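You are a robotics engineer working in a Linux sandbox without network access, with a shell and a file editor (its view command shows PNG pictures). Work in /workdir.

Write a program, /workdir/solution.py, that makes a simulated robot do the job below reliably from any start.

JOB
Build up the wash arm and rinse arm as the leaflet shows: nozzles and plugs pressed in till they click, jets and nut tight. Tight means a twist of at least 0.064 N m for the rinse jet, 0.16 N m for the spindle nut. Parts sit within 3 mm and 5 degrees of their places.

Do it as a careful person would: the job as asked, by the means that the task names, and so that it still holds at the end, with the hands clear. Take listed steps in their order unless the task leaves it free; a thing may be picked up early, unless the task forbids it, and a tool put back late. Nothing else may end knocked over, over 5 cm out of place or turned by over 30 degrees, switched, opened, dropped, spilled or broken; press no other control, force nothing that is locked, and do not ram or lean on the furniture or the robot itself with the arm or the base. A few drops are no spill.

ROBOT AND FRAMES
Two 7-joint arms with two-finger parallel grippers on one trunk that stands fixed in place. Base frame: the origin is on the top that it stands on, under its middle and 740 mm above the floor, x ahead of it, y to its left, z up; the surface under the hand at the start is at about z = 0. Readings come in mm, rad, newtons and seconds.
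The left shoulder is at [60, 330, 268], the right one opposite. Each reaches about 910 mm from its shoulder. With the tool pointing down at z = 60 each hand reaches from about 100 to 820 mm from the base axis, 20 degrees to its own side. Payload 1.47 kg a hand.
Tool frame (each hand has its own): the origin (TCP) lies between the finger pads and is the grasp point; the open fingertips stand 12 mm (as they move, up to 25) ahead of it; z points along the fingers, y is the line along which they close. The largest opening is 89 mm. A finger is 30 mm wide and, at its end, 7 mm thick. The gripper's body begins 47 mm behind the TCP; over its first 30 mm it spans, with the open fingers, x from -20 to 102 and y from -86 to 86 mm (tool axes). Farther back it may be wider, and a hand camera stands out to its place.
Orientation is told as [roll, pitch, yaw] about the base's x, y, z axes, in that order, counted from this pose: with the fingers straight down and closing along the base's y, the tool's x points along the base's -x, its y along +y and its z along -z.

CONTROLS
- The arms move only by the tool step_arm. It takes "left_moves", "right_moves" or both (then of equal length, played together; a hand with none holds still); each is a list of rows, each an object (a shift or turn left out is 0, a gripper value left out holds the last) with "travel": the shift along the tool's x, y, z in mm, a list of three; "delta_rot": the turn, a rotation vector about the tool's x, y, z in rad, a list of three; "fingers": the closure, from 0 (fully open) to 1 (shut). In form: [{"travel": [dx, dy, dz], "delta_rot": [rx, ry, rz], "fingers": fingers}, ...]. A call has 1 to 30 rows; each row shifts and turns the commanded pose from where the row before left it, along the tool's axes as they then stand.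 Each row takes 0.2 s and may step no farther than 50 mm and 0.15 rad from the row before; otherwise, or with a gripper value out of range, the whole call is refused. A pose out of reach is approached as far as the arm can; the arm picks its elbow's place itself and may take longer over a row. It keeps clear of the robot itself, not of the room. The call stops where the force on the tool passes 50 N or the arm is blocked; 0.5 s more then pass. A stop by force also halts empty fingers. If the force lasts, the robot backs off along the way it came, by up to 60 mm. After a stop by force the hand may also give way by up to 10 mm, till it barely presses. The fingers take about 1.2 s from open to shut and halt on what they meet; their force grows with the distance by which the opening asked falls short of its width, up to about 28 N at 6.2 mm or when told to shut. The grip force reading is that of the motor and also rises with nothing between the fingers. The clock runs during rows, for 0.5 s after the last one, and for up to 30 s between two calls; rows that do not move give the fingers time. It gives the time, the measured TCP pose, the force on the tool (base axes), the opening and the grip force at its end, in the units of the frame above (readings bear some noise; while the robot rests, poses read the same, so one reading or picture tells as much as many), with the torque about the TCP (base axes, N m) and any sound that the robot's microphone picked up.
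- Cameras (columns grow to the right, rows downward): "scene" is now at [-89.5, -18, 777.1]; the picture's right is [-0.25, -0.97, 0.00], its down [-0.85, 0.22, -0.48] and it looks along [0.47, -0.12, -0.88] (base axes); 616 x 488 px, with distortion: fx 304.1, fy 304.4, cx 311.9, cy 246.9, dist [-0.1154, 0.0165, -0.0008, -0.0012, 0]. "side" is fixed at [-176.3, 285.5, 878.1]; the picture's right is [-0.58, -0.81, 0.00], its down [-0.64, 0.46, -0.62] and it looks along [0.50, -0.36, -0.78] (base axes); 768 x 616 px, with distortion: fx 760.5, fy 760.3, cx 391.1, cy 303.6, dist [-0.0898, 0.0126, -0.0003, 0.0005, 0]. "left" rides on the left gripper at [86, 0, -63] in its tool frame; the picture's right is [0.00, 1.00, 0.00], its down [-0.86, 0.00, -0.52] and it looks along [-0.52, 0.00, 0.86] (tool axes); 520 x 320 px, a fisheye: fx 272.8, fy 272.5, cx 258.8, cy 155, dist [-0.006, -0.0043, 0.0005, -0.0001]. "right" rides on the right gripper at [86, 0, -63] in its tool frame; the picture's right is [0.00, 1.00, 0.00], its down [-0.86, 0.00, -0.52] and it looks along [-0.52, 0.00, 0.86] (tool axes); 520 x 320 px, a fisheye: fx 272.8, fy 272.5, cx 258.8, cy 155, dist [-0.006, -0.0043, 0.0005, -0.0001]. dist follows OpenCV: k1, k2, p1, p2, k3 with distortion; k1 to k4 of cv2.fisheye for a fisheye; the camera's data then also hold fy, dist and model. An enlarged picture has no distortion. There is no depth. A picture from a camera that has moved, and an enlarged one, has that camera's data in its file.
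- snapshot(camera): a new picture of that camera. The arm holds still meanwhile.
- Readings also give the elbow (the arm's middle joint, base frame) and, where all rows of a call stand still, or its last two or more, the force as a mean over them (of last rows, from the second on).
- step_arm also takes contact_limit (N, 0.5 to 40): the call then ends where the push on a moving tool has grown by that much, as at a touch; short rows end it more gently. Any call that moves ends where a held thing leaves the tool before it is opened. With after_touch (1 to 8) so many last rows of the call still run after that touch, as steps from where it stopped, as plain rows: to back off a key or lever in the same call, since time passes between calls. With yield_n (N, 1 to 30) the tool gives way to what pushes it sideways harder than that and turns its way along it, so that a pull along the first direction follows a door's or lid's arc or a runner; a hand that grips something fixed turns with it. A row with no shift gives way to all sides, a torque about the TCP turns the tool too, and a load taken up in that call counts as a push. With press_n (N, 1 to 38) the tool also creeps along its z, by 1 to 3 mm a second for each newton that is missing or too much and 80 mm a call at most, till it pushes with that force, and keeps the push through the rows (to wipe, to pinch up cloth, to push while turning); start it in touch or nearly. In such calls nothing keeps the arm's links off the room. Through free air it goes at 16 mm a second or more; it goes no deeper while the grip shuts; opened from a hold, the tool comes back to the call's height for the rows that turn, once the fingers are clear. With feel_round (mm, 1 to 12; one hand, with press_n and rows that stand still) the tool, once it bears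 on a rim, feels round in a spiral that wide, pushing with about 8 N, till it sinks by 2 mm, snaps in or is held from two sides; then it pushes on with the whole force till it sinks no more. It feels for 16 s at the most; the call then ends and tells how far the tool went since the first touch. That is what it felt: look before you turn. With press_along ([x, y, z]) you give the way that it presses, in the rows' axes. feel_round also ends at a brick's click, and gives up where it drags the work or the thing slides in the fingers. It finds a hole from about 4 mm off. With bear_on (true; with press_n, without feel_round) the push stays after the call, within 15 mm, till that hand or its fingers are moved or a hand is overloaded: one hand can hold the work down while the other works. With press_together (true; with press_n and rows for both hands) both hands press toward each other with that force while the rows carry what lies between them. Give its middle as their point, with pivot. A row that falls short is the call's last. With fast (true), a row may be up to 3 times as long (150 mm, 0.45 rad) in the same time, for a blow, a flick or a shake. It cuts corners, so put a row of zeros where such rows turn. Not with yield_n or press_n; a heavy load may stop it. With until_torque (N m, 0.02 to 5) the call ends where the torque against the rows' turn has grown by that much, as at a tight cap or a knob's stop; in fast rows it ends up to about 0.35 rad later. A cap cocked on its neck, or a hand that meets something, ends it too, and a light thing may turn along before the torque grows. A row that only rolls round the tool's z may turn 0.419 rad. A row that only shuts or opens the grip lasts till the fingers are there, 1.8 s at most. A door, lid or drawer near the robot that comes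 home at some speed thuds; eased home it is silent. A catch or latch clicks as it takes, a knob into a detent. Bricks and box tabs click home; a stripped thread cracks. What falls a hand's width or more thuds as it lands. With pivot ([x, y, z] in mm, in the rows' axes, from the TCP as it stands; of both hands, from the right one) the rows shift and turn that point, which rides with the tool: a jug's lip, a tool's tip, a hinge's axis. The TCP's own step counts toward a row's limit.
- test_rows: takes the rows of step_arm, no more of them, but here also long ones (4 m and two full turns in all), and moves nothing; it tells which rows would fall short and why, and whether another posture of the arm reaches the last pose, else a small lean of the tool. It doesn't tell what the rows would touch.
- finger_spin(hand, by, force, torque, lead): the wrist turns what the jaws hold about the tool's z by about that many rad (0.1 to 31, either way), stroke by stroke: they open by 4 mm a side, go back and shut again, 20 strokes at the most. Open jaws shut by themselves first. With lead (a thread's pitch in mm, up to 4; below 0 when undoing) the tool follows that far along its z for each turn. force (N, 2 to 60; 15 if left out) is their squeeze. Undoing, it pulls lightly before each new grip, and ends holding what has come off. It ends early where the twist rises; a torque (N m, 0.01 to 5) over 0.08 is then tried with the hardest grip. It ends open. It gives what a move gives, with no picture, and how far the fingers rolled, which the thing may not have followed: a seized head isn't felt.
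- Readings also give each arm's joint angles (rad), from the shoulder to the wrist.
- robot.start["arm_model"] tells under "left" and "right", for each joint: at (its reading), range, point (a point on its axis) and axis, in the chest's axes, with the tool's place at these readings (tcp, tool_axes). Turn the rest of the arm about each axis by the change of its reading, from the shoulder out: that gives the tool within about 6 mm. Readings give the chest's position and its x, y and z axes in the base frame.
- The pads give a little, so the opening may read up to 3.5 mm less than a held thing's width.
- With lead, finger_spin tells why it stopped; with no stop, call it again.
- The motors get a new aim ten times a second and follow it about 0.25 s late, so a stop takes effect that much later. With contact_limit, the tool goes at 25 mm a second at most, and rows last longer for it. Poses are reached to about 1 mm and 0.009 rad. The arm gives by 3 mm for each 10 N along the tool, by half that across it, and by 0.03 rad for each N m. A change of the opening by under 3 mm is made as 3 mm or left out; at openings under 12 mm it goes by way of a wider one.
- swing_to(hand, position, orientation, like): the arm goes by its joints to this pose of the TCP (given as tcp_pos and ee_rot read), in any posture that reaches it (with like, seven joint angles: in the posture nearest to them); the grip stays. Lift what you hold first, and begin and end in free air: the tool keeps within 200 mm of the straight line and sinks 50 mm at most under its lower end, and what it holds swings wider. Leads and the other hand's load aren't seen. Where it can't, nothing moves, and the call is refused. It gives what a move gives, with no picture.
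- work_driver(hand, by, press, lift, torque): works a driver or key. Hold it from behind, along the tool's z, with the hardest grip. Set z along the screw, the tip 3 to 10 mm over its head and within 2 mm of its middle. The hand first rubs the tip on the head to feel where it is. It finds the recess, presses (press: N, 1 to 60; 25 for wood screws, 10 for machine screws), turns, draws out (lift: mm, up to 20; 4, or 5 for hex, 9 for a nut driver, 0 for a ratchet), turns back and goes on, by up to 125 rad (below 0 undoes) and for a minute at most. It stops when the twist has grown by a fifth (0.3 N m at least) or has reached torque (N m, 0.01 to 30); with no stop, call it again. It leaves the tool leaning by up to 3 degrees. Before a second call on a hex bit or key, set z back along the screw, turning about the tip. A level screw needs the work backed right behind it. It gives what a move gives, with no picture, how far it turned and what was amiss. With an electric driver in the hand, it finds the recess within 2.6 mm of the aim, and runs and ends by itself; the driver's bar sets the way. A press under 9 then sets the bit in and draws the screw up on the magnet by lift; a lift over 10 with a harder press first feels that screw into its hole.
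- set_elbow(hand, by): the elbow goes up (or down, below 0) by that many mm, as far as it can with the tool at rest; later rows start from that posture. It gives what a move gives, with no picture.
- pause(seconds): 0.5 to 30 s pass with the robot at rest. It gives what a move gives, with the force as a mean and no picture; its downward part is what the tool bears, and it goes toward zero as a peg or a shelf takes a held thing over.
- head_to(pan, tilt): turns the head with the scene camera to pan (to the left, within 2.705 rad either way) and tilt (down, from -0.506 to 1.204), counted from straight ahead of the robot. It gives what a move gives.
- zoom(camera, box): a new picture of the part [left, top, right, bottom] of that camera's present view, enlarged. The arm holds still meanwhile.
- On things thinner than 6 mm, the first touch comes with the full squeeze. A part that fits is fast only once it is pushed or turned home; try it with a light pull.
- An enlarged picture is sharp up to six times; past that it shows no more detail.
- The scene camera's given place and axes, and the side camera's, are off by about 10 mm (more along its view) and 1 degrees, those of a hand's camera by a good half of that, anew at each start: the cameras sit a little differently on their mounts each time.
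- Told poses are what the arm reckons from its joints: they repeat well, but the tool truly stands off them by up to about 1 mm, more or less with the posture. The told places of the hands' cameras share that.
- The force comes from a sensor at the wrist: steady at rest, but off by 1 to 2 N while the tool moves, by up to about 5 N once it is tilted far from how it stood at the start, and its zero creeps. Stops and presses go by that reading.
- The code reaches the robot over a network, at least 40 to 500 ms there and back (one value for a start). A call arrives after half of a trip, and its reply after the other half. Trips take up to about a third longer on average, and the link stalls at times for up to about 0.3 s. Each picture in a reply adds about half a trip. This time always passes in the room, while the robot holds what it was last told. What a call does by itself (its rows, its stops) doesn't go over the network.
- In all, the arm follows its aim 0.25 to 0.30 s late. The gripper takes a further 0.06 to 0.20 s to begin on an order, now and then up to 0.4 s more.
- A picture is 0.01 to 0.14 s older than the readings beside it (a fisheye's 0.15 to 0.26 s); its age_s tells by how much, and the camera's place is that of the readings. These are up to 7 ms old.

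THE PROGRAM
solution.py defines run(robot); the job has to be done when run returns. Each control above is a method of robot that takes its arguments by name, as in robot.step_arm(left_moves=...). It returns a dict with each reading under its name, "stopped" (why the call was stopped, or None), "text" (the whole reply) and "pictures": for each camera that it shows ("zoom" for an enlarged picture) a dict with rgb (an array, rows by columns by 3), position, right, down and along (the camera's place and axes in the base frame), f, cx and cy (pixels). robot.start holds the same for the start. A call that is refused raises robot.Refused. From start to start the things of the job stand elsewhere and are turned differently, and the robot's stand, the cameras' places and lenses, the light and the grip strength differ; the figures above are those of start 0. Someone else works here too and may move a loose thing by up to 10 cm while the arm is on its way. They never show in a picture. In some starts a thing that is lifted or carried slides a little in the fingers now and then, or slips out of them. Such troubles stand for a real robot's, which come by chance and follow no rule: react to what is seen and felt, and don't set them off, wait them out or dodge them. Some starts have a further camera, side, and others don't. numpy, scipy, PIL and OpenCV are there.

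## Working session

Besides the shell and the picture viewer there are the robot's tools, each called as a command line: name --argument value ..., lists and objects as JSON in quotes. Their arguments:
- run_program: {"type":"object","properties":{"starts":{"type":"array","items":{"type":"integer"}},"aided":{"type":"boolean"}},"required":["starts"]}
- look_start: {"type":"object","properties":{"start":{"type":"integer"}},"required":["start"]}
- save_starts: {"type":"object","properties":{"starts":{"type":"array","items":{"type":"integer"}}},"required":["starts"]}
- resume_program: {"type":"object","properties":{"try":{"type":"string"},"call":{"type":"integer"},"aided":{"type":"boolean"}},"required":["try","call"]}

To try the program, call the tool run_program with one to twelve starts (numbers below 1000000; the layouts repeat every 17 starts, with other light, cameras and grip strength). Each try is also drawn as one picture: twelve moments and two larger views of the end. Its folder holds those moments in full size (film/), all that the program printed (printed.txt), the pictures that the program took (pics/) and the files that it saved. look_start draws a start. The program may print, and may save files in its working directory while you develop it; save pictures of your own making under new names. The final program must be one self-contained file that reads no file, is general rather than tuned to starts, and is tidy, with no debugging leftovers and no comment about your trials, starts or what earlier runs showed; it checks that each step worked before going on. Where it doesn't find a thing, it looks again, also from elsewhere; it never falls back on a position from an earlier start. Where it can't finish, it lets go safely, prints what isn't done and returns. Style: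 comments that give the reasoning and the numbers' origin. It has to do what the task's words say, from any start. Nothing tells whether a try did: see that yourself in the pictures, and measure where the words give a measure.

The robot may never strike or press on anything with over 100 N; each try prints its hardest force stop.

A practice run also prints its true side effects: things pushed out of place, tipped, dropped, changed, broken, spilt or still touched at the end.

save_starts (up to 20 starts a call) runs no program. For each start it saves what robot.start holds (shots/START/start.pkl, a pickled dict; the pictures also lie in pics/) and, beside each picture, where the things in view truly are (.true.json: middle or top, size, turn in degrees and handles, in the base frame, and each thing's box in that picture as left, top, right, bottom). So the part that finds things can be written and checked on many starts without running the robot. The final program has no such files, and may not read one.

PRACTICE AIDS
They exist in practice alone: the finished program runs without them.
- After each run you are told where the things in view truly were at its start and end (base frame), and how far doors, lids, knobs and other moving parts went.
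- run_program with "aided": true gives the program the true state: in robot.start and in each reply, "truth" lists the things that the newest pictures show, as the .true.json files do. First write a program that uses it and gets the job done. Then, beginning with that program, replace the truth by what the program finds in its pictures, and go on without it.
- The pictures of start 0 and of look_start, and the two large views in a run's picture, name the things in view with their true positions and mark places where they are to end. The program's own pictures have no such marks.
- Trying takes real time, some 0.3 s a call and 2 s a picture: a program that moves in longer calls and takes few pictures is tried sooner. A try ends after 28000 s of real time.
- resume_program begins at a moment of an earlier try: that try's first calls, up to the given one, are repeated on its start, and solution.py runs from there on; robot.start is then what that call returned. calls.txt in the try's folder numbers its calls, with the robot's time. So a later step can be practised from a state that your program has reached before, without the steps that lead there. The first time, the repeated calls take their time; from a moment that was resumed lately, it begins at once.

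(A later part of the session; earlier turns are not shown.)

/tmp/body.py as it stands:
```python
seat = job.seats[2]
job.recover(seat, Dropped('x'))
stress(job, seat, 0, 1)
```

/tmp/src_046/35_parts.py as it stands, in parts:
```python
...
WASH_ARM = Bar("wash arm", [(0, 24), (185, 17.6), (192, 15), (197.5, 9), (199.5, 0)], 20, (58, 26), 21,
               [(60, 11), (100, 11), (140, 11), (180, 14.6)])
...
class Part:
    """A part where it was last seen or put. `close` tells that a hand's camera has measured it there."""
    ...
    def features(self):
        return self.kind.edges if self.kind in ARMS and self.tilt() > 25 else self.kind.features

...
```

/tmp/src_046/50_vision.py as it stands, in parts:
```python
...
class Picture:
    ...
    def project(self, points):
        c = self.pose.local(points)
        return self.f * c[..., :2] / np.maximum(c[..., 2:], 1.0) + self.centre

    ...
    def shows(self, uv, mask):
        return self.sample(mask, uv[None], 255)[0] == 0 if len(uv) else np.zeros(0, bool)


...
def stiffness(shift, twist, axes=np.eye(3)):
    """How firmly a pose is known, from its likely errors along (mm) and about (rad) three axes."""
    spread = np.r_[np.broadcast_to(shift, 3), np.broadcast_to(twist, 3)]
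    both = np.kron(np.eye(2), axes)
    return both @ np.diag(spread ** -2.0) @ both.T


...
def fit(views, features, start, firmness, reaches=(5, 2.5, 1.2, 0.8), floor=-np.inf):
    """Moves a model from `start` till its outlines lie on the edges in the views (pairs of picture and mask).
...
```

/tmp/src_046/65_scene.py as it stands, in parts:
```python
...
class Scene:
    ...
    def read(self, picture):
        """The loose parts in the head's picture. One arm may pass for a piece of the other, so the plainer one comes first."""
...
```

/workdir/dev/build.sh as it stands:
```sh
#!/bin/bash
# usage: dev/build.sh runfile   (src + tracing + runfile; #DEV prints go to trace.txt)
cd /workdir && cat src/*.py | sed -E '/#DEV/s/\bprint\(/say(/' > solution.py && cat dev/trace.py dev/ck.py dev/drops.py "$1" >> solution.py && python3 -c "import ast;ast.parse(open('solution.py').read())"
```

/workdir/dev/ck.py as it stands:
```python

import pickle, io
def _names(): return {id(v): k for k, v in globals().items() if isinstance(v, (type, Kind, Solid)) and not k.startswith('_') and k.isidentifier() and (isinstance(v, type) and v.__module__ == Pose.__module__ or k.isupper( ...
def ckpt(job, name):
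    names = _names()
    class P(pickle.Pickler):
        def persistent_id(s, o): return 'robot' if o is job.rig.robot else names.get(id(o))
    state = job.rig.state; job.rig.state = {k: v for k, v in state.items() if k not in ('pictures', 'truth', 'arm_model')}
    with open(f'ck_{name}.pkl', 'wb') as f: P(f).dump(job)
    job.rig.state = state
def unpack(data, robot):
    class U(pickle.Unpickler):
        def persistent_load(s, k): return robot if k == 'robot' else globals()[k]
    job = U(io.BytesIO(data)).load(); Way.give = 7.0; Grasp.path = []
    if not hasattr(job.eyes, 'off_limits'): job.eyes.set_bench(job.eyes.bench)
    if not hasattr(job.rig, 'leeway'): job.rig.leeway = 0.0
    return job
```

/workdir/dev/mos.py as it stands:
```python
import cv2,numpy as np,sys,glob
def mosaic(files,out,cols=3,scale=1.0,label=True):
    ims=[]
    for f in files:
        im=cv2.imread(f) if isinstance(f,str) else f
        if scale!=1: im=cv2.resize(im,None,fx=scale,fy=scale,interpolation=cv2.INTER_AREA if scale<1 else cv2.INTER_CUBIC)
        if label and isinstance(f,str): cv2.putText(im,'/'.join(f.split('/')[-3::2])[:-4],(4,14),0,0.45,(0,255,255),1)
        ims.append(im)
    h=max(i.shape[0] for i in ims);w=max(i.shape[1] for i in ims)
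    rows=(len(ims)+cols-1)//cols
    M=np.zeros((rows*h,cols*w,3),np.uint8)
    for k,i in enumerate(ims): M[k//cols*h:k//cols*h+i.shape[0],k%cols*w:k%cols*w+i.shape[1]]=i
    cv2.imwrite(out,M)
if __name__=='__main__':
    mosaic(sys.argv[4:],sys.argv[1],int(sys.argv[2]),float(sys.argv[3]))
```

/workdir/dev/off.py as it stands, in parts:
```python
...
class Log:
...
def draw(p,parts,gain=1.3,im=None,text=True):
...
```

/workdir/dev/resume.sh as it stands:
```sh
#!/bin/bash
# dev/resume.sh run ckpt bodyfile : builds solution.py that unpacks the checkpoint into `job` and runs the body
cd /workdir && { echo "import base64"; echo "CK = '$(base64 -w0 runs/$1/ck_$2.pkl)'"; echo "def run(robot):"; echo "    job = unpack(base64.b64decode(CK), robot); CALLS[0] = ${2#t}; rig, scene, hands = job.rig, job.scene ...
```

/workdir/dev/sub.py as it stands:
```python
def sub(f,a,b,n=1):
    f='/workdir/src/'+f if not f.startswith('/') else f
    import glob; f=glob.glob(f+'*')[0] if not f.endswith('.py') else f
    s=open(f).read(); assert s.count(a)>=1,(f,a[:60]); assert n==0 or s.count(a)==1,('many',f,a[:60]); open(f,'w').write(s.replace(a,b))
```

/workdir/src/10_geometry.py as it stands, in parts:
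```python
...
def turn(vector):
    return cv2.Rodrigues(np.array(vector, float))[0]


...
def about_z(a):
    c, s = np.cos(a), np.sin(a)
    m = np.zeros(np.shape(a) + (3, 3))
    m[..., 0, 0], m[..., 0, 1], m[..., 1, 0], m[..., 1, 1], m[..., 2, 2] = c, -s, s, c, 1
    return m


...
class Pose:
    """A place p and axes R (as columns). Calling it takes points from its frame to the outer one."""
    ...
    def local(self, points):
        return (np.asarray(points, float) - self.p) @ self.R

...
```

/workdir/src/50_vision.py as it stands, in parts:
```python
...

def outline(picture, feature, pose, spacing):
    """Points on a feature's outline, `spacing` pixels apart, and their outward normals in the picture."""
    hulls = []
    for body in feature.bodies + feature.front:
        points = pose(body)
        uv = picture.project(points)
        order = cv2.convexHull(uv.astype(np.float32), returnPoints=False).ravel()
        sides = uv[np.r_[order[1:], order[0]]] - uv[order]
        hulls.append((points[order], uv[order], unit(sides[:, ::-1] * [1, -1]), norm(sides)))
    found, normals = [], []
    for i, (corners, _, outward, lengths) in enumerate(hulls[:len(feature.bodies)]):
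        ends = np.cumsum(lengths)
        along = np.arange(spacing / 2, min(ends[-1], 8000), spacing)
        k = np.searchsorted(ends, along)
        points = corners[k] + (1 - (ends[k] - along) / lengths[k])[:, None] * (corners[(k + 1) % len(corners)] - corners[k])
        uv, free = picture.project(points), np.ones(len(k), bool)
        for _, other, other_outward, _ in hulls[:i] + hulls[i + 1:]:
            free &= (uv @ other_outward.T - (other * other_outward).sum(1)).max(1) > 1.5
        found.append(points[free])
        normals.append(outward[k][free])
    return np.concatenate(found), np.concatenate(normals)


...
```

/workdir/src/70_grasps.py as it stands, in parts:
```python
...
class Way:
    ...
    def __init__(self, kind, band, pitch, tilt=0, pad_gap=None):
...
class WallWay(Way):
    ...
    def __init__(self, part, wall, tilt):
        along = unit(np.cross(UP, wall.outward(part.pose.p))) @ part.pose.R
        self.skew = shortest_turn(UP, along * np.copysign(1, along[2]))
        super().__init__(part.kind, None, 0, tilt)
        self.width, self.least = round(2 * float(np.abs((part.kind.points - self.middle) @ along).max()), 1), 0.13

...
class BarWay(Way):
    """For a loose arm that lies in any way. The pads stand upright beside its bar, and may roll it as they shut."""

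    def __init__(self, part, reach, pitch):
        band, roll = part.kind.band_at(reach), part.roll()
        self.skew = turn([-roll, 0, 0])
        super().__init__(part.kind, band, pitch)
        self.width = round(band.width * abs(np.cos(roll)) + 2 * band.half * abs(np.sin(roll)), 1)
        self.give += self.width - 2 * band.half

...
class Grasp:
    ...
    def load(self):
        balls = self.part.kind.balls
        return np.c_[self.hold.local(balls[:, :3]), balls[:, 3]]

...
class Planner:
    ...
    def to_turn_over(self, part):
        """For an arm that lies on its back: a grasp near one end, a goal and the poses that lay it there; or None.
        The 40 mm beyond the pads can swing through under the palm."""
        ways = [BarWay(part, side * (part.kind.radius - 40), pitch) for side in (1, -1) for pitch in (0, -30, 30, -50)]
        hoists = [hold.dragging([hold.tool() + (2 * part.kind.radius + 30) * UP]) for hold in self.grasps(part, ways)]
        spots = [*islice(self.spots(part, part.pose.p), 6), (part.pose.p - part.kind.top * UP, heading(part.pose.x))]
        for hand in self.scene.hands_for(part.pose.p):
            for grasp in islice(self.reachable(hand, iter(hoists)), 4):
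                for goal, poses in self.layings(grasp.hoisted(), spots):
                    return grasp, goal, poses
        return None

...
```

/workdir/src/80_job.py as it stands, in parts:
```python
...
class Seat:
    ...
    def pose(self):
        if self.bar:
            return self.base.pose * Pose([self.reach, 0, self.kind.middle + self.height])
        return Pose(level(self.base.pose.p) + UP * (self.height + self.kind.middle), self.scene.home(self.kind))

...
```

View /tmp/v.png

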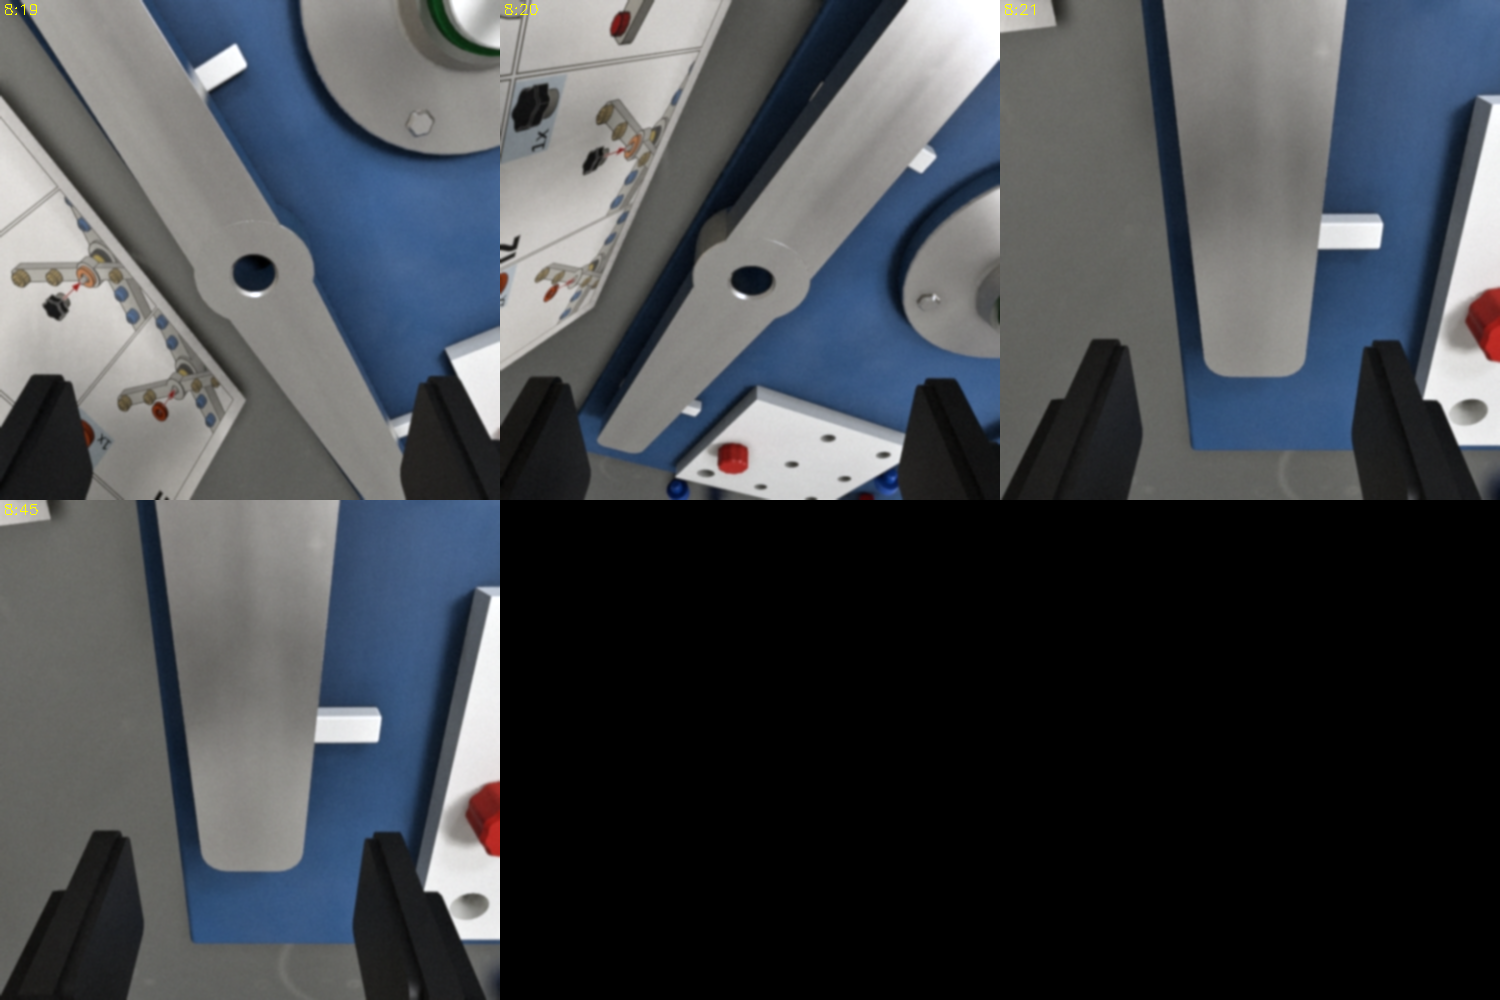

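```bash
cd /workdir; python3 - <<'P'
exec(open('/workdir/dev/sub.py').read())
sub('50','''def outline(picture, feature, pose, spacing):
    """Points on a feature's outline, `spacing` pixels apart, and their outward normals in the picture."""
    hulls = []
    for body in feature.bodies + feature.front:
        points = pose(body)
        uv = picture.project(points)
''','''def in_front(picture, points):
    """A long convex body, cut off where it would pass behind the camera."""
    depth = picture.pose.local(points)[:, 2:] - 40
    ahead = depth[:, 0] > 0
    if ahead.all() or not ahead.any():
        return points
    cuts = points[ahead, None] + (points[~ahead] - points[ahead, None]) * depth[ahead, None] / (depth[ahead, None] - depth[~ahead])
    return np.r_[points[ahead], cuts.reshape(-1, 3)]


def outline(picture, feature, pose, spacing):
    """Points on a feature's outline, `spacing` pixels apart, and their outward normals in the picture."""
    hulls = []
    for body in feature.bodies + feature.front:
        points = in_front(picture, pose(body))
        uv = picture.project(points)
''')
P
cat > /tmp/g.py <<'P'
exec(open('/workdir/dev/off.py').read())
L=Log('045_start8'); p=L[21]
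part=Part(WASH_ARM,Pose([505.9,63.9,22.2],about_z(np.radians(89))@turn([np.pi,0,0])))
for f in part.features():
    X,n=outline(p,f,part.pose,4); print(f.facing,len(X),p.shows(p.project(X),p.hidden).sum())
r=fit([(p,p.hidden)],part.features(),part.pose,stiffness([2,2,0.05],[0.005,0.005,0.05]),(3,2,1.2,0.8)); print(r[0].p,r[1]); part.pose=r[0]
cv2.imwrite('/tmp/v.png',draw(p,[part]))
P
python3 /tmp/g.py
```

```text
0 1601 330
-1 1109 330
-1 244 0
-1 180 0
-1 413 0
1 1135 277
1 4700 90
1 363 0
1 130 0
1 1457 330
[505.05  64.89  22.2 ] 0.9226719877778558
```

```bash
cd /workdir; dev/resume.sh 043_start8 t236 /tmp/body.py && echo ok
```

```text
ok
```

resume_program --try "runs/043_start8" --call 236 --aided true

```text
start 8: the program ran to its end; ended at 666 s after 130 calls; force stops 0; side effects: none; picture: runs/046_start8/film.png
truly, at the start (base frame, mm): arm manifold middle [370.0, 0.0, 77.0], turned -90.0 degrees; seal ring middle [315.0, 125.0, 12.0], turned 90.0 degrees; thrust washer middle [405.0, 125.0, 12.0], turned 90.0 degrees; wash arm middle [495.0, 100.0, 29.0], turned -90.0 degrees; bearing bush middle [442.0, -145.0, 24.0], turned 123.0 degrees; spacer sleeve middle [390.0, -125.0, 16.0], turned 90.0 degrees; rinse arm middle [226.0, 6.0, 24.0], turned 86.0 degrees; top washer middle [351.0, -182.0, 12.0], turned 163.0 degrees; wash nozzle middle [267.0, 384.0, 11.0], turned -148.0 degrees; wash nozzle middle [366.0, 392.0, 11.0], turned -123.0 degrees; wash nozzle middle [324.0, 336.0, 18.0], turned 40.0 degrees; wash nozzle middle [274.0, 232.0, 19.0], turned 25.0 degrees; wash nozzle middle [419.0, 365.0, 11.0], turned -56.0 degrees; wash nozzle middle [221.0, 196.0, 19.0], turned -1.0 degrees; end plug middle [251.0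, 288.0, 21.0], turned -167.0 degrees; end plug middle [420.0, 248.0, 23.0], turned 90.0 degrees
truly, at the end (base frame, mm): arm manifold middle [370.0, 0.0, 77.0], turned -90.0 degrees; seal ring middle [370.0, 0.0, 43.0], turned 121.0 degrees; thrust washer middle [371.0, 0.0, 52.0], turned 91.0 degrees; wash arm middle [370.0, 0.0, 69.0], turned 90.0 degrees; bearing bush middle [437.0, -141.0, 22.0], turned 122.0 degrees; spacer sleeve middle [291.0, -106.0, 16.0], turned 54.0 degrees; rinse arm middle [226.0, 6.0, 24.0], turned 86.0 degrees; top washer middle [501.0, -212.0, 12.0], turned 137.0 degrees; wash nozzle middle [267.0, 384.0, 11.0], turned -148.0 degrees; wash nozzle middle [366.0, 392.0, 11.0], turned -123.0 degrees; wash nozzle middle [324.0, 336.0, 19.0], turned 40.0 degrees; wash nozzle middle [274.0, 232.0, 19.0], turned 25.0 degrees; wash nozzle middle [419.0, 365.0, 11.0], turned -56.0 degrees; wash nozzle middle [221.0, 196.0, 19.0], turned -1.0 degrees; end plug middle [251.0, 288.0, 21.0], turned -167.0 degrees; end plug middle [420.0, 249.0, 23.0], turned 89.0 degrees
wash arm: stopped in row 22 (left hand): the held thing left the tool; the commanded pose is now the measured one
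STRESS wash arm True 0
```

```bash
cd /workdir; cut -c1-220 runs/046_start8/trace.txt | sed -n 9,70p; cat runs/046_start8/calls.txt | sed -n 284,310p
```

```text
[281] measured wash[506.2  64.4  21.3] t179 a90 s1.14? -> wash[505.8  64.   22. ] t180 a89 s1.94 roll -180.0 pic 19
[281] blocker of wash[505.8  64.   22. ] t180 a89 s1.94 : None
[281] blocker of wash[505.8  64.   22. ] t180 a89 s1.94 : None
[281] take left wash[505.8  64.   22. ] t180 a89 s1.94 lean 0.0 (0, 0, np.float64(38.0)) spot [ 0.    0.   15.36] 50.0 1.8
[285]   refit wash[505.8  64.   22. ] t180 a89 s1.94 by [-0.73  0.98 -0.  ] [-0.13  0.   -0.07] 0.92 pic 21
[288]   touched False False 0.28 [-0.17 -0.01  0.18]
[290]   grip 37.4 38.0 27.9 [ 0.33 -0.23 -0.13]
[297]   on its foot [  0.06  -0.35 -25.96] 37.4 [ 0.89  0.66 -2.82]
[301]    STOP! step_arm stopped in row 22 (left hand): the held thing left the tool; the commanded pose is now the measured one
[301] TROUBLE wash arm Dropped('stopped in row 22 (left hand): the held thing left the tool; the commanded pose is now the measured one') None 
[312]   refit manifold[369.8  -0.3  -0. ] t0 a0 s0.82? by [-0.09 -0.24  0.  ] [-0.   -0.03  0.14] 0.85 pic -1
[312] survey manifold[369.7  -0.4  -0. ] t0 a0 s0.82? [wash[501.7  45.1  32.5] t2 a89 s1.87?, rinse[225.7   4.7  22.8] t3 a86 s1.06?, spacer[ 290.8 -105.    16. ] t0 a-37 s0.93, nozzle[267.7 383.8  10.4] t90 a33 s0.91?, 
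[321]   refit manifold[369.7  -0.4  -0. ] t0 a0 s0.82 by [ 0.56  0.86 -0.  ] [-0.05  0.04 -0.18] 0.68 pic 28
[329]   on seat? [-1.22  0.55 77.66] wash[368.8   0.6 146.7] t1 a91 s0.19? True pic 30
[335] measured wash[501.7  45.1  32.5] t2 a89 s1.87? -> wash[502.9  45.2  28.2] t0 a88 s2.86 roll -0.0 pic 32
[335] take left wash[502.9  45.2  28.2] t0 a88 s2.86 lean 40.0 (-40, 0, 58) spot [-7.5   0.   12.98] 70 1.95
[341]   refit wash[502.9  45.2  28.2] t0 a88 s2.86 by [0.51 0.38 0.  ] [-0.11  0.05  0.15] 0.81 pic 34
[343]   touched False False -0.01 [ 0.43 -0.13 -0.01]
[345]   grip 58.0 58 27.5 [ 0.24  0.28 -0.45]
[350]   in hand [0.08 0.06 0.43] [-0.14  0.2   0.17] 0.89 w 58.0 pic 35
[350]   refit manifold[370.   0.  -0.] t0 a0 s0.82 by [-0.69  0.1  -0.  ] [-0.    0.   -0.05] 0.76 pic 35
[352]   lower 129.6 -> 96.4 False [ 0.43  0.1  95.74] [ 0.32 -0.05  0.49]
[353]   lower 95.7 -> 6 False [ 0.43 -0.1   5.54] [0.32 0.05 0.19]
[355]   centre [ 3.7 -5.1]
[358]   centre [ 4.4  -4.79]
[360]   lower 5.9 -> 4.5 False [-0.37 -0.1   3.34] [-0.18  0.05  0.19]
[361]   lower 3.3 -> -5 True [-0.37  0.5  -0.16] [0.12 0.15 0.99]
[366]   refit wash[369.7  -0.2  69. ] t0 a90 s2.86 by [-0.07  0.4  -0.66] [-0.79 -1.46 -0.27] 0.74 pic 36
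[366] STRESS wash arm ok drops 0
284 486.9 s step_arm
285 487.0 s zoom
286 489.6 s step_arm
287 492.8 s step_arm
288 493.9 s step_arm
289 495.6 s step_arm
290 496.5 s step_arm
291 498.1 s step_arm
292 499.4 s step_arm
293 505.2 s step_arm
294 506.6 s step_arm
295 510.1 s step_arm
296 516.8 s step_arm
297 518.1 s step_arm
298 524.8 s step_arm
299 531.5 s step_arm
300 538.1 s step_arm
301 543.2 s step_arm
302 544.8 s step_arm
303 546.5 s step_arm
304 548.2 s step_arm
305 549.6 s swing_to
306 551.8 s swing_to
307 551.9 s zoom
308 552.1 s zoom
309 552.3 s zoom
310 552.4 s zoom
```

View /workdir/runs/046_start8/film.png

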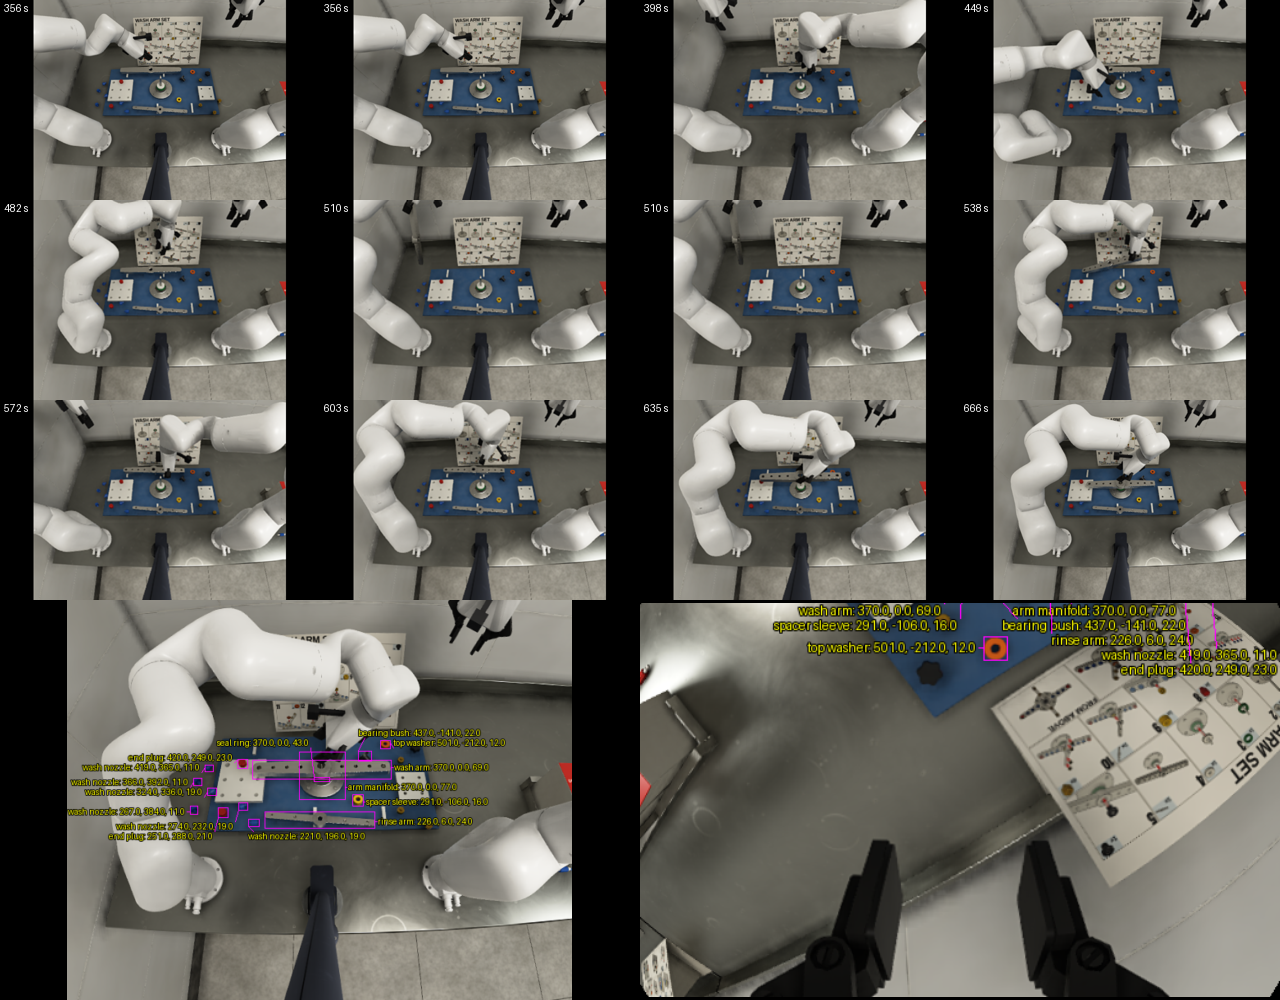

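```bash
cd /workdir; python3 - <<'P'
import pickle,numpy as np
np.set_printoptions(precision=1,suppress=True,linewidth=200)
M=pickle.load(open('runs/046_start8/moves.pkl','rb'))
for c,ctl,a,r,t in M:
    if 288<=c<=304:
        w=[(x['centre'],x['yaw'],x['tilt'],x['foot_top_z']) for x in r.get('truth',[]) if x['name']=='wash arm']
        print(c,ctl,len(a.get('left_moves',[])),np.array(r['left_tcp_pos']),np.degrees(r['left_ee_rot']),r['left_gripper_width'],r['left_gripper_force'],r['left_contact_force'],w,(r['stopped'] or '')[:60])
P
```

```text
288 step_arm 2 [506.9 224.9  40.7] [ 0.2 -0.1 89.4] 50.0 0.1 [0.6, -0.3, -0.6] [([507.0, 65.0, 23.0], -90.0, 180, [10.0, 36.0])] 
289 step_arm 1 [506.8 225.   40.8] [ 0.2 -0.1 89.4] 37.4 27.5 [0.6, -0.3, -0.8] [([506.0, 65.0, 23.0], -90.0, 180, [10.0, 36.0])] 
290 step_arm 1 [506.9 225.   40.7] [ 0.2 -0.1 89.4] 37.4 27.9 [0.8, -0.4, 0.1] [([507.0, 65.0, 23.0], -90.0, 180, [10.0, 36.0])] 
291 step_arm 5 [506.9 224.4  54.2] [ 0.2 -0.1 89.3] 37.4 28.5 [0.8, -0.9, -2.4] [([506.0, 64.0, 28.0], -90.0, 177, [4.0, 52.0])] 
292 step_arm 3 [506.3 224.4 104.5] [ 0.2  0.  89.2] 37.4 28.1 [0.2, -1.0, -2.8] [([506.0, 66.0, 56.0], -90.0, 168, [2.0, 110.0])] 
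293 step_arm 25 [506.7 223.8 469.3] [-0.2  0.  89.2] 37.4 28.2 [0.3, -0.7, -4.3] [([509.0, 204.0, 300.0], -53.0, 91, [101.0, 498.0])] 
294 step_arm 3 [509.2 298.5 467.5] [-0.1 -5.9 89.4] 37.4 28.1 [0.1, -0.2, -4.1] [([511.0, 296.0, 297.0], 81.0, 85, [98.0, 495.0])] 
295 step_arm 14 [507.7 289.6 463.7] [  0.  -41.4  89.2] 37.4 27.8 [0.4, -0.3, -4.4] [([509.0, 325.0, 294.0], 88.0, 76, [98.0, 489.0])] 
296 step_arm 30 [508.1 290.3 371.3] [  0.  -41.2  89.3] 37.4 27.6 [0.7, -0.5, -3.9] [([510.0, 322.0, 200.0], 88.0, 78, [3.0, 397.0])] 
297 step_arm 14 [508.4 289.5 367.5] [ -0.1 -41.2  89.3] 37.4 27.8 [0.9, 0.1, -3.5] [([510.0, 321.0, 197.0], 88.0, 78, [0.0, 393.0])] stopped in row 4 (left hand): the force on the tool changed 
298 step_arm 30 [506.2 147.3 346.3] [  0.2 -30.8  89.3] 37.1 27.7 [0.1, 0.4, -3.2] [([508.0, 215.0, 188.0], 89.0, 61, [8.0, 369.0])] 
299 step_arm 30 [505.   20.9 276.8] [  0.1 -20.3  89.1] 37.4 27.4 [0.3, -1.0, -1.8] [([507.0, 125.0, 149.0], 89.0, 42, [8.0, 291.0])] 
300 step_arm 30 [504.1 -65.2 166.3] [ 0.1 -9.2 89.2] 37.4 28.4 [0.2, 0.5, -2.8] [([507.0, 65.0, 87.0], 89.0, 20, [8.0, 166.0])] 
301 step_arm 23 [503.8 -93.2  68. ] [-0.1 -0.5 89.1] 0.0 19.5 [0.0, -0.6, -0.4] [([504.0, 45.0, 29.0], 88.0, 0, [16.0, 42.0])] stopped in row 22 (left hand): the held thing left the tool;
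302 step_arm 1 [503.9 -93.3  68. ] [-0.1 -0.5 89.1] 50.0 0.1 [0.0, -0.2, -0.9] [([504.0, 45.0, 29.0], 88.0, 0, [16.0, 42.0])] 
303 step_arm 5 [503.4 -93.2  88.5] [-0.1 -0.5 89.1] 50.0 0.0 [0.3, -0.5, -1.2] [([504.0, 45.0, 29.0], 88.0, 0, [16.0, 42.0])] 
304 step_arm 0 [503.4 -93.2  88.3] [-0.1 -0.6 89.1] 50.0 0.1 [0.4, -0.6, -1.1] [([504.0, 45.0, 29.0], 88.0, 0, [16.0, 42.0])] 
```

```bash
cd /workdir; python3 - <<'P'
exec(open('/workdir/dev/sub.py').read())
sub('70','def __init__(self, part, reach, pitch):','def __init__(self, part, reach, pitch, pad_gap=None):')
sub('70','super().__init__(part.kind, band, pitch)','super().__init__(part.kind, band, pitch, pad_gap=pad_gap)')
sub('70','''        The 40 mm beyond the pads can swing through under the palm."""
        ways = [BarWay(part, side * (part.kind.radius - 40), pitch) for side in (1, -1) for pitch in (0, -30, 30, -50)]
''','''        The 40 mm beyond the pads can swing through under the palm. The wash arm tapers, and so it turns about the
        pads' corners; it stays between them only if these are at the middle of its sides."""
        ways = [BarWay(part, side * (part.kind.radius - 40), pitch, 7 * (part.kind is WASH_ARM))
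                for side in (1, -1) for pitch in (0, -30, 30, -50)]
''')
P
dev/resume.sh 043_start12 t265 /tmp/body.py && echo ok; cat > /tmp/mv.py <<'P'
import pickle,numpy as np,sys
np.set_printoptions(precision=1,suppress=True,linewidth=200)
M=pickle.load(open(f'/workdir/runs/{sys.argv[1]}/moves.pkl','rb')); h=sys.argv[4]
for c,ctl,a,r,t in M:
    if int(sys.argv[2])<=c<=int(sys.argv[3]):
        w=[(x['centre'],x['yaw'],x['tilt'],x['foot_top_z']) for x in r.get('truth',[]) if x['name']==sys.argv[5]]
        print(c,ctl,len(a.get(h+'_moves',[])),np.array(r[h+'_tcp_pos']),np.degrees(r[h+'_ee_rot']),r[h+'_gripper_width'],r[h+'_contact_force'],w,(r['stopped'] or '')[:60])
P
```

```text
ok
```

resume_program --try "runs/043_start12" --call 265 --aided true

```text
start 12: the program ran to its end; ended at 720 s after 163 calls; force stops 0; side effects: none; picture: runs/047_start12/film.png
truly, at the start (base frame, mm): arm manifold middle [370.0, 50.0, 77.0], turned -90.0 degrees; seal ring middle [270.0, 186.0, 12.0], turned -79.0 degrees; thrust washer middle [405.0, 175.0, 12.0], turned 90.0 degrees; wash arm middle [495.0, 150.0, 29.0], turned -90.0 degrees; bearing bush middle [402.0, -69.0, 24.0], turned -138.0 degrees; spacer sleeve middle [179.0, 6.0, 8.0], turned -131.0 degrees; rinse arm middle [240.0, -30.0, 25.0], turned -90.0 degrees; top washer middle [340.0, -364.0, 4.0], turned -4.0 degrees; wash nozzle middle [285.0, 377.0, 18.0], turned -7.0 degrees; wash nozzle middle [184.0, 242.0, 10.0], turned 127.0 degrees; wash nozzle middle [310.0, 246.0, 23.0], turned 90.0 degrees; wash nozzle middle [261.0, 323.0, 18.0], turned 72.0 degrees; wash nozzle middle [244.0, 256.0, 19.0], turned 163.0 degrees; wash nozzle middle [427.0, 385.0, 18.0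], turned -150.0 degrees; end plug middle [432.0, 445.0, 13.0], turned -119.0 degrees; end plug middle [240.0, 389.0, 21.0], turned 63.0 degrees
truly, at the end (base frame, mm): arm manifold middle [370.0, 50.0, 77.0], turned -90.0 degrees; seal ring middle [370.0, 50.0, 43.0], turned -112.0 degrees; thrust washer middle [371.0, 50.0, 52.0], turned 93.0 degrees; wash arm middle [370.0, 51.0, 69.0], turned 90.0 degrees; bearing bush middle [469.0, -235.0, 24.0], turned 163.0 degrees; spacer sleeve middle [179.0, 6.0, 8.0], turned -131.0 degrees; rinse arm middle [235.0, -29.0, 25.0], turned -86.0 degrees; top washer middle [340.0, -364.0, 4.0], turned -4.0 degrees; wash nozzle middle [286.0, 377.0, 18.0], turned -10.0 degrees; wash nozzle middle [184.0, 242.0, 10.0], turned 127.0 degrees; wash nozzle middle [277.0, 208.0, 21.0], turned -80.0 degrees; wash nozzle middle [261.0, 323.0, 19.0], turned 72.0 degrees; wash nozzle middle [275.0, 247.0, 19.0], turned -149.0 degrees; wash nozzle middle [427.0, 385.0, 18.0], turned -150.0 degrees; end plug middle [432.0, 445.0, 13.0], turned -119.0 degrees; end plug middle [240.0, 389.0, 21.0], turned 63.0 degrees
wash arm: stopped in row 23 (left hand): the held thing left the tool; the commanded pose is now the measured one
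wash arm: stopped in row 3 (left hand): the held thing left the tool; the commanded pose is now the measured one
STRESS wash arm True 0
```

```bash
cd /workdir; cut -c1-200 runs/047_start12/trace.txt | grep -v "refit manifold" | head -60; python3 /tmp/mv.py 047_start12 300 372 left "wash arm" | grep -v -E "zoom"
```

```text
[276] survey manifold[369.   50.1   0. ] t0 a0 s0.79? [rinse[234.6 -28.6  20.7] t2 a93 s1.15?, wash[372.5 184.3  20.7] t176 a14 s1.08?, nozzle[180.2 239.9  10.4] t90 a-144 s0.93?, bush[ 469.1 -234.8  
[288]   on seat? [-1.96 -1.77 76.84] wash[367.6  48.5 145.8] t5 a92 s0.19? True pic 8
[294] measured wash[372.5 184.3  20.7] t176 a14 s1.08? -> wash[373.8 183.7  20.8] t180 a14 s1.68 roll -180.0 pic 10
[294] blocker of wash[373.8 183.7  20.8] t180 a14 s1.68 : None
[294] blocker of wash[373.8 183.7  20.8] t180 a14 s1.68 : None
[294] take left wash[373.8 183.7  20.8] t180 a14 s1.68 lean 30.0 (-30, 0, np.float64(38.0)) spot [-12.5    0.    22.36] 50.0 3.21
[298]   refit wash[373.8 183.7  20.8] t180 a14 s1.68 by [ 1.4   1.05 -0.  ] [-0.02  0.07 -0.09] 0.86 pic 12
[302]   touched False False 0.2 [0.26 0.36 0.1 ]
[304]   grip 36.8 38.0 27.5 [-0.06 -0.14  0.57]
[313]   on its foot [ -0.59  -0.56 -18.76] 36.4 [ 0.05  0.13 -3.4 ]
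[317]    STOP! step_arm stopped in row 23 (left hand): the held thing left the tool; the commanded pose is now the measured one
[317] TROUBLE wash arm Dropped('stopped in row 23 (left hand): the held thing left the tool; the commanded pose is now the measured one') None 
[329] survey manifold[369.2  50.2  -0. ] t0 a0 s0.79? [wash[363.8 178.3  18.7] t3 a13 s1.75?, rinse[234.3 -28.6  21.6] t2 a93 s1.17?, nozzle[180.2 239.8  10.4] t90 a-144 s0.94?, bush[ 469.1 -234.8   3
[344]   on seat? [-1.46  0.79 77.55] wash[368.   50.9 146.6] t2 a90 s0.14? True pic 21
[350] measured wash[363.8 178.3  18.7] t3 a13 s1.75? -> wash[363.5 177.2  21. ] t0 a13 s3.06 roll -0.0 pic 23
[350] take left wash[363.5 177.2  21. ] t0 a13 s3.06 lean 40.0 (-40, 0, 58) spot [-7.5   0.   12.98] 70 2.0
[357]   refit wash[363.5 177.2  21. ] t0 a13 s3.06 by [-0.   -0.27 -0.01] [-0.06  0.12 -0.06] 0.96 pic 25
[359]   touched False False -0.4 [ 0.33  0.2  -0.4 ]
[361]   grip 58.0 58 27.5 [ 0.28 -0.57  0.62]
[363]    STOP! step_arm stopped in row 3 (left hand): the held thing left the tool; the commanded pose is now the measured one
[363] TROUBLE wash arm Dropped('stopped in row 3 (left hand): the held thing left the tool; the commanded pose is now the measured one') None 
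[374] survey manifold[369.1  50.2  -0. ] t0 a0 s0.79? [wash[364.1 178.   18.5] t3 a13 s1.73?, rinse[234.5 -28.5  21.2] t2 a93 s1.18?, nozzle[180.3 239.8  10.4] t90 a-144 s0.94?, bush[ 469.1 -234.8   3
[386]   on seat? [-1.93 -1.44 76.51] wash[367.6  48.8 145.5] t4 a91 s0.18? True pic 34
[392] measured wash[364.1 178.   18.5] t3 a13 s1.73? -> wash[363.6 177.1  20.6] t0 a13 s2.39 roll -0.0 pic 36
[392] take left wash[363.6 177.1  20.6] t0 a13 s2.39 lean 40.0 (-40, 0, 58) spot [-7.5   0.   12.98] 70 2.36
[396]   refit wash[363.6 177.1  20.6] t0 a13 s2.39 by [ 0.17 -0.73  0.01] [-0.02 -0.02 -0.08] 0.96 pic 38
[398]   touched False False -0.09 [-0.22  0.49 -0.09]
[400]   grip 58.0 58 27.4 [ 0.24 -0.61  0.61]
[410]   in hand [-0.68 -0.66  0.43] [ 0.05  0.21 -0.12] 0.81 w 58.0 pic 39
[412]   lower 130.0 -> 96.4 False [-0.56  0.4  95.74] [0.18 0.09 0.24]
[413]   lower 95.7 -> 6 False [-0.46  0.6   5.14] [0.08 0.09 0.24]
[415]   centre [ 5.2 -3.7]
[419]   centre [ 4.3  -4.59]
[422]   lower 5.3 -> 4.5 False [0.44 0.6  4.24] [-0.12  0.19 -0.16]
[423]   lower 4.2 -> -5 True [ 0.54  0.9  -0.26] [-0.12 -0.11  0.04]
[428]   refit wash[369.8  50.3  69. ] t0 a90 s2.39 by [-0.3   0.22 -0.49] [-0.19 -1.26 -0.09] 0.75 pic 40
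[428] STRESS wash arm ok drops 0
300 step_arm 2 [529.7 223.1  70.8] [   0.2   29.6 -165.8] 49.6 [-0.4, -0.3, -0.1] [([374.0, 183.0, 21.0], -166.0, 180, [8.0, 34.0])] 
301 step_arm 13 [529.5 223.6  48.6] [   0.3   29.6 -165.8] 49.6 [-0.5, -0.2, 0.2] [([374.0, 183.0, 21.0], -166.0, 180, [8.0, 34.0])] 
302 step_arm 2 [530.5 223.4  48.5] [   0.2   29.6 -165.8] 49.6 [-0.3, -0.3, 0.1] [([374.0, 183.0, 21.0], -166.0, 180, [8.0, 34.0])] 
303 step_arm 1 [530.5 223.4  48.6] [   0.2   29.5 -165.8] 36.8 [-0.1, 0.1, 0.8] [([374.0, 183.0, 21.0], -166.0, 180, [8.0, 34.0])] 
304 step_arm 1 [530.6 223.4  48.6] [   0.3   29.6 -165.8] 36.8 [-0.3, -0.7, 0.2] [([374.0, 183.0, 21.0], -166.0, 180, [8.0, 34.0])] 
305 step_arm 5 [530.8 223.4  62.1] [   0.3   29.7 -165.9] 36.8 [-1.1, -0.4, -2.0] [([375.0, 183.0, 26.0], -166.0, 177, [1.0, 50.0])] 
306 step_arm 3 [530.2 223.9 123.3] [   0.3   29.8 -165.8] 36.4 [0.0, -0.3, -2.0] [([379.0, 185.0, 59.0], -166.0, 167, [1.0, 118.0])] 
307 step_arm 24 [532.4 223.  476.3] [  -0.4   29.3 -166.2] 36.4 [-0.1, -0.5, -3.2] [([545.0, 227.0, 291.0], 18.0, 85, [92.0, 489.0])] 
308 swing_to 0 [412.1 205.3 450. ] [ -3.7   5.9 140.4] 36.4 [0.0, -0.6, -4.0] [([395.0, 233.0, 267.0], 116.0, 97, [68.0, 466.0])] 
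309 swing_to 0 [278.6 164.5 452.5] [12.7 10.  81. ] 36.4 [0.7, -0.8, -3.5] [([241.0, 185.0, 272.0], 164.0, 91, [72.0, 471.0])] 
310 swing_to 0 [147.2 127.3 475.9] [ 0.4 36.1 14.2] 36.4 [-0.2, -0.7, -3.4] [([115.0, 121.0, 291.0], -169.0, 79, [94.0, 489.0])] 
311 step_arm 13 [162.5 131.3 469.5] [-0.4 70.8 13.6] 36.4 [0.0, -0.6, -3.3] [([128.0, 123.0, 288.0], -166.0, 84, [90.0, 486.0])] 
312 step_arm 30 [160.5 130.4 380.8] [-0.4 70.8 13.6] 36.4 [-0.4, -0.8, -3.3] [([131.0, 123.0, 198.0], -166.0, 85, [0.0, 397.0])] 
313 step_arm 14 [160.8 130.3 381. ] [-0.4 70.7 13.6] 36.4 [-0.4, -0.5, -3.5] [([132.0, 123.0, 199.0], -166.0, 86, [0.0, 397.0])] stopped in row 2 (left hand): the force on the tool changed 
314 step_arm 30 [301.2 165.1 358.6] [-0.2 52.6 13.7] 36.4 [0.4, -0.8, 0.1] [([228.0, 147.0, 186.0], -166.0, 66, [0.0, 372.0])] 
315 step_arm 30 [419.2 193.9 283.5] [-0.2 33.9 13.8] 36.4 [-0.4, -0.6, -1.9] [([302.0, 165.0, 145.0], -166.0, 43, [0.0, 289.0])] 
316 step_arm 30 [493.4 211.4 167. ] [ 0.1 14.9 13.9] 36.4 [-0.3, -0.3, -1.8] [([348.0, 176.0, 81.0], -166.0, 20, [0.0, 162.0])] 
317 step_arm 23 [515.  217.2  62.5] [-0.1  0.5 13.8] 0.0 [-0.1, -0.4, 0.0] [([364.0, 177.0, 21.0], -167.0, 0, [8.0, 34.0])] stopped in row 23 (left hand): the held thing left the tool;
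318 step_arm 1 [515.  217.2  62.7] [-0.1  0.5 13.8] 50.0 [-0.2, -0.5, 0.1] [([364.0, 177.0, 21.0], -167.0, 0, [8.0, 34.0])] 
319 step_arm 5 [515.1 217.6  82.7] [-0.1  0.5 13.8] 50.0 [0.0, -0.3, 0.0] [([364.0, 177.0, 21.0], -167.0, 0, [8.0, 34.0])] 
320 step_arm 0 [515.2 217.6  82.6] [-0.1  0.5 13.8] 50.0 [0.0, -0.2, 0.0] [([364.0, 177.0, 21.0], -167.0, 0, [8.0, 34.0])] 
321 swing_to 0 [535.2 264.2 255.6] [-0.4 -2.7 24.1] 50.0 [-0.2, -0.2, 0.3] [([364.0, 177.0, 21.0], -167.0, 0, [8.0, 34.0])] 
322 swing_to 0 [477.5 320.8 414.5] [-7.8  1.  33.4] 50.0 [-0.5, -0.2, 0.5] [([364.0, 177.0, 21.0], -167.0, 0, [8.0, 34.0])] 
323 swing_to 0 [477.6 320.9 414.4] [-7.7  1.1 33.3] 50.0 [-0.1, -0.2, 0.3] [([364.0, 177.0, 21.0], -167.0, 0, [8.0, 34.0])] Traceback (most recent call last):
  File "/tmp/mv.py", line 7, in <module>
    print(c,ctl,len(a.get(h+'_moves',[])),np.array(r[h+'_tcp_pos']),np.degrees(r[h+'_ee_rot']),r[h+'_gripper_width'],r[h+'_contact_force'],w,(r['stopped'] or '')[:60])
                                                   ~^^^^^^^^^^^^^^
KeyError: 'left_tcp_pos'
```

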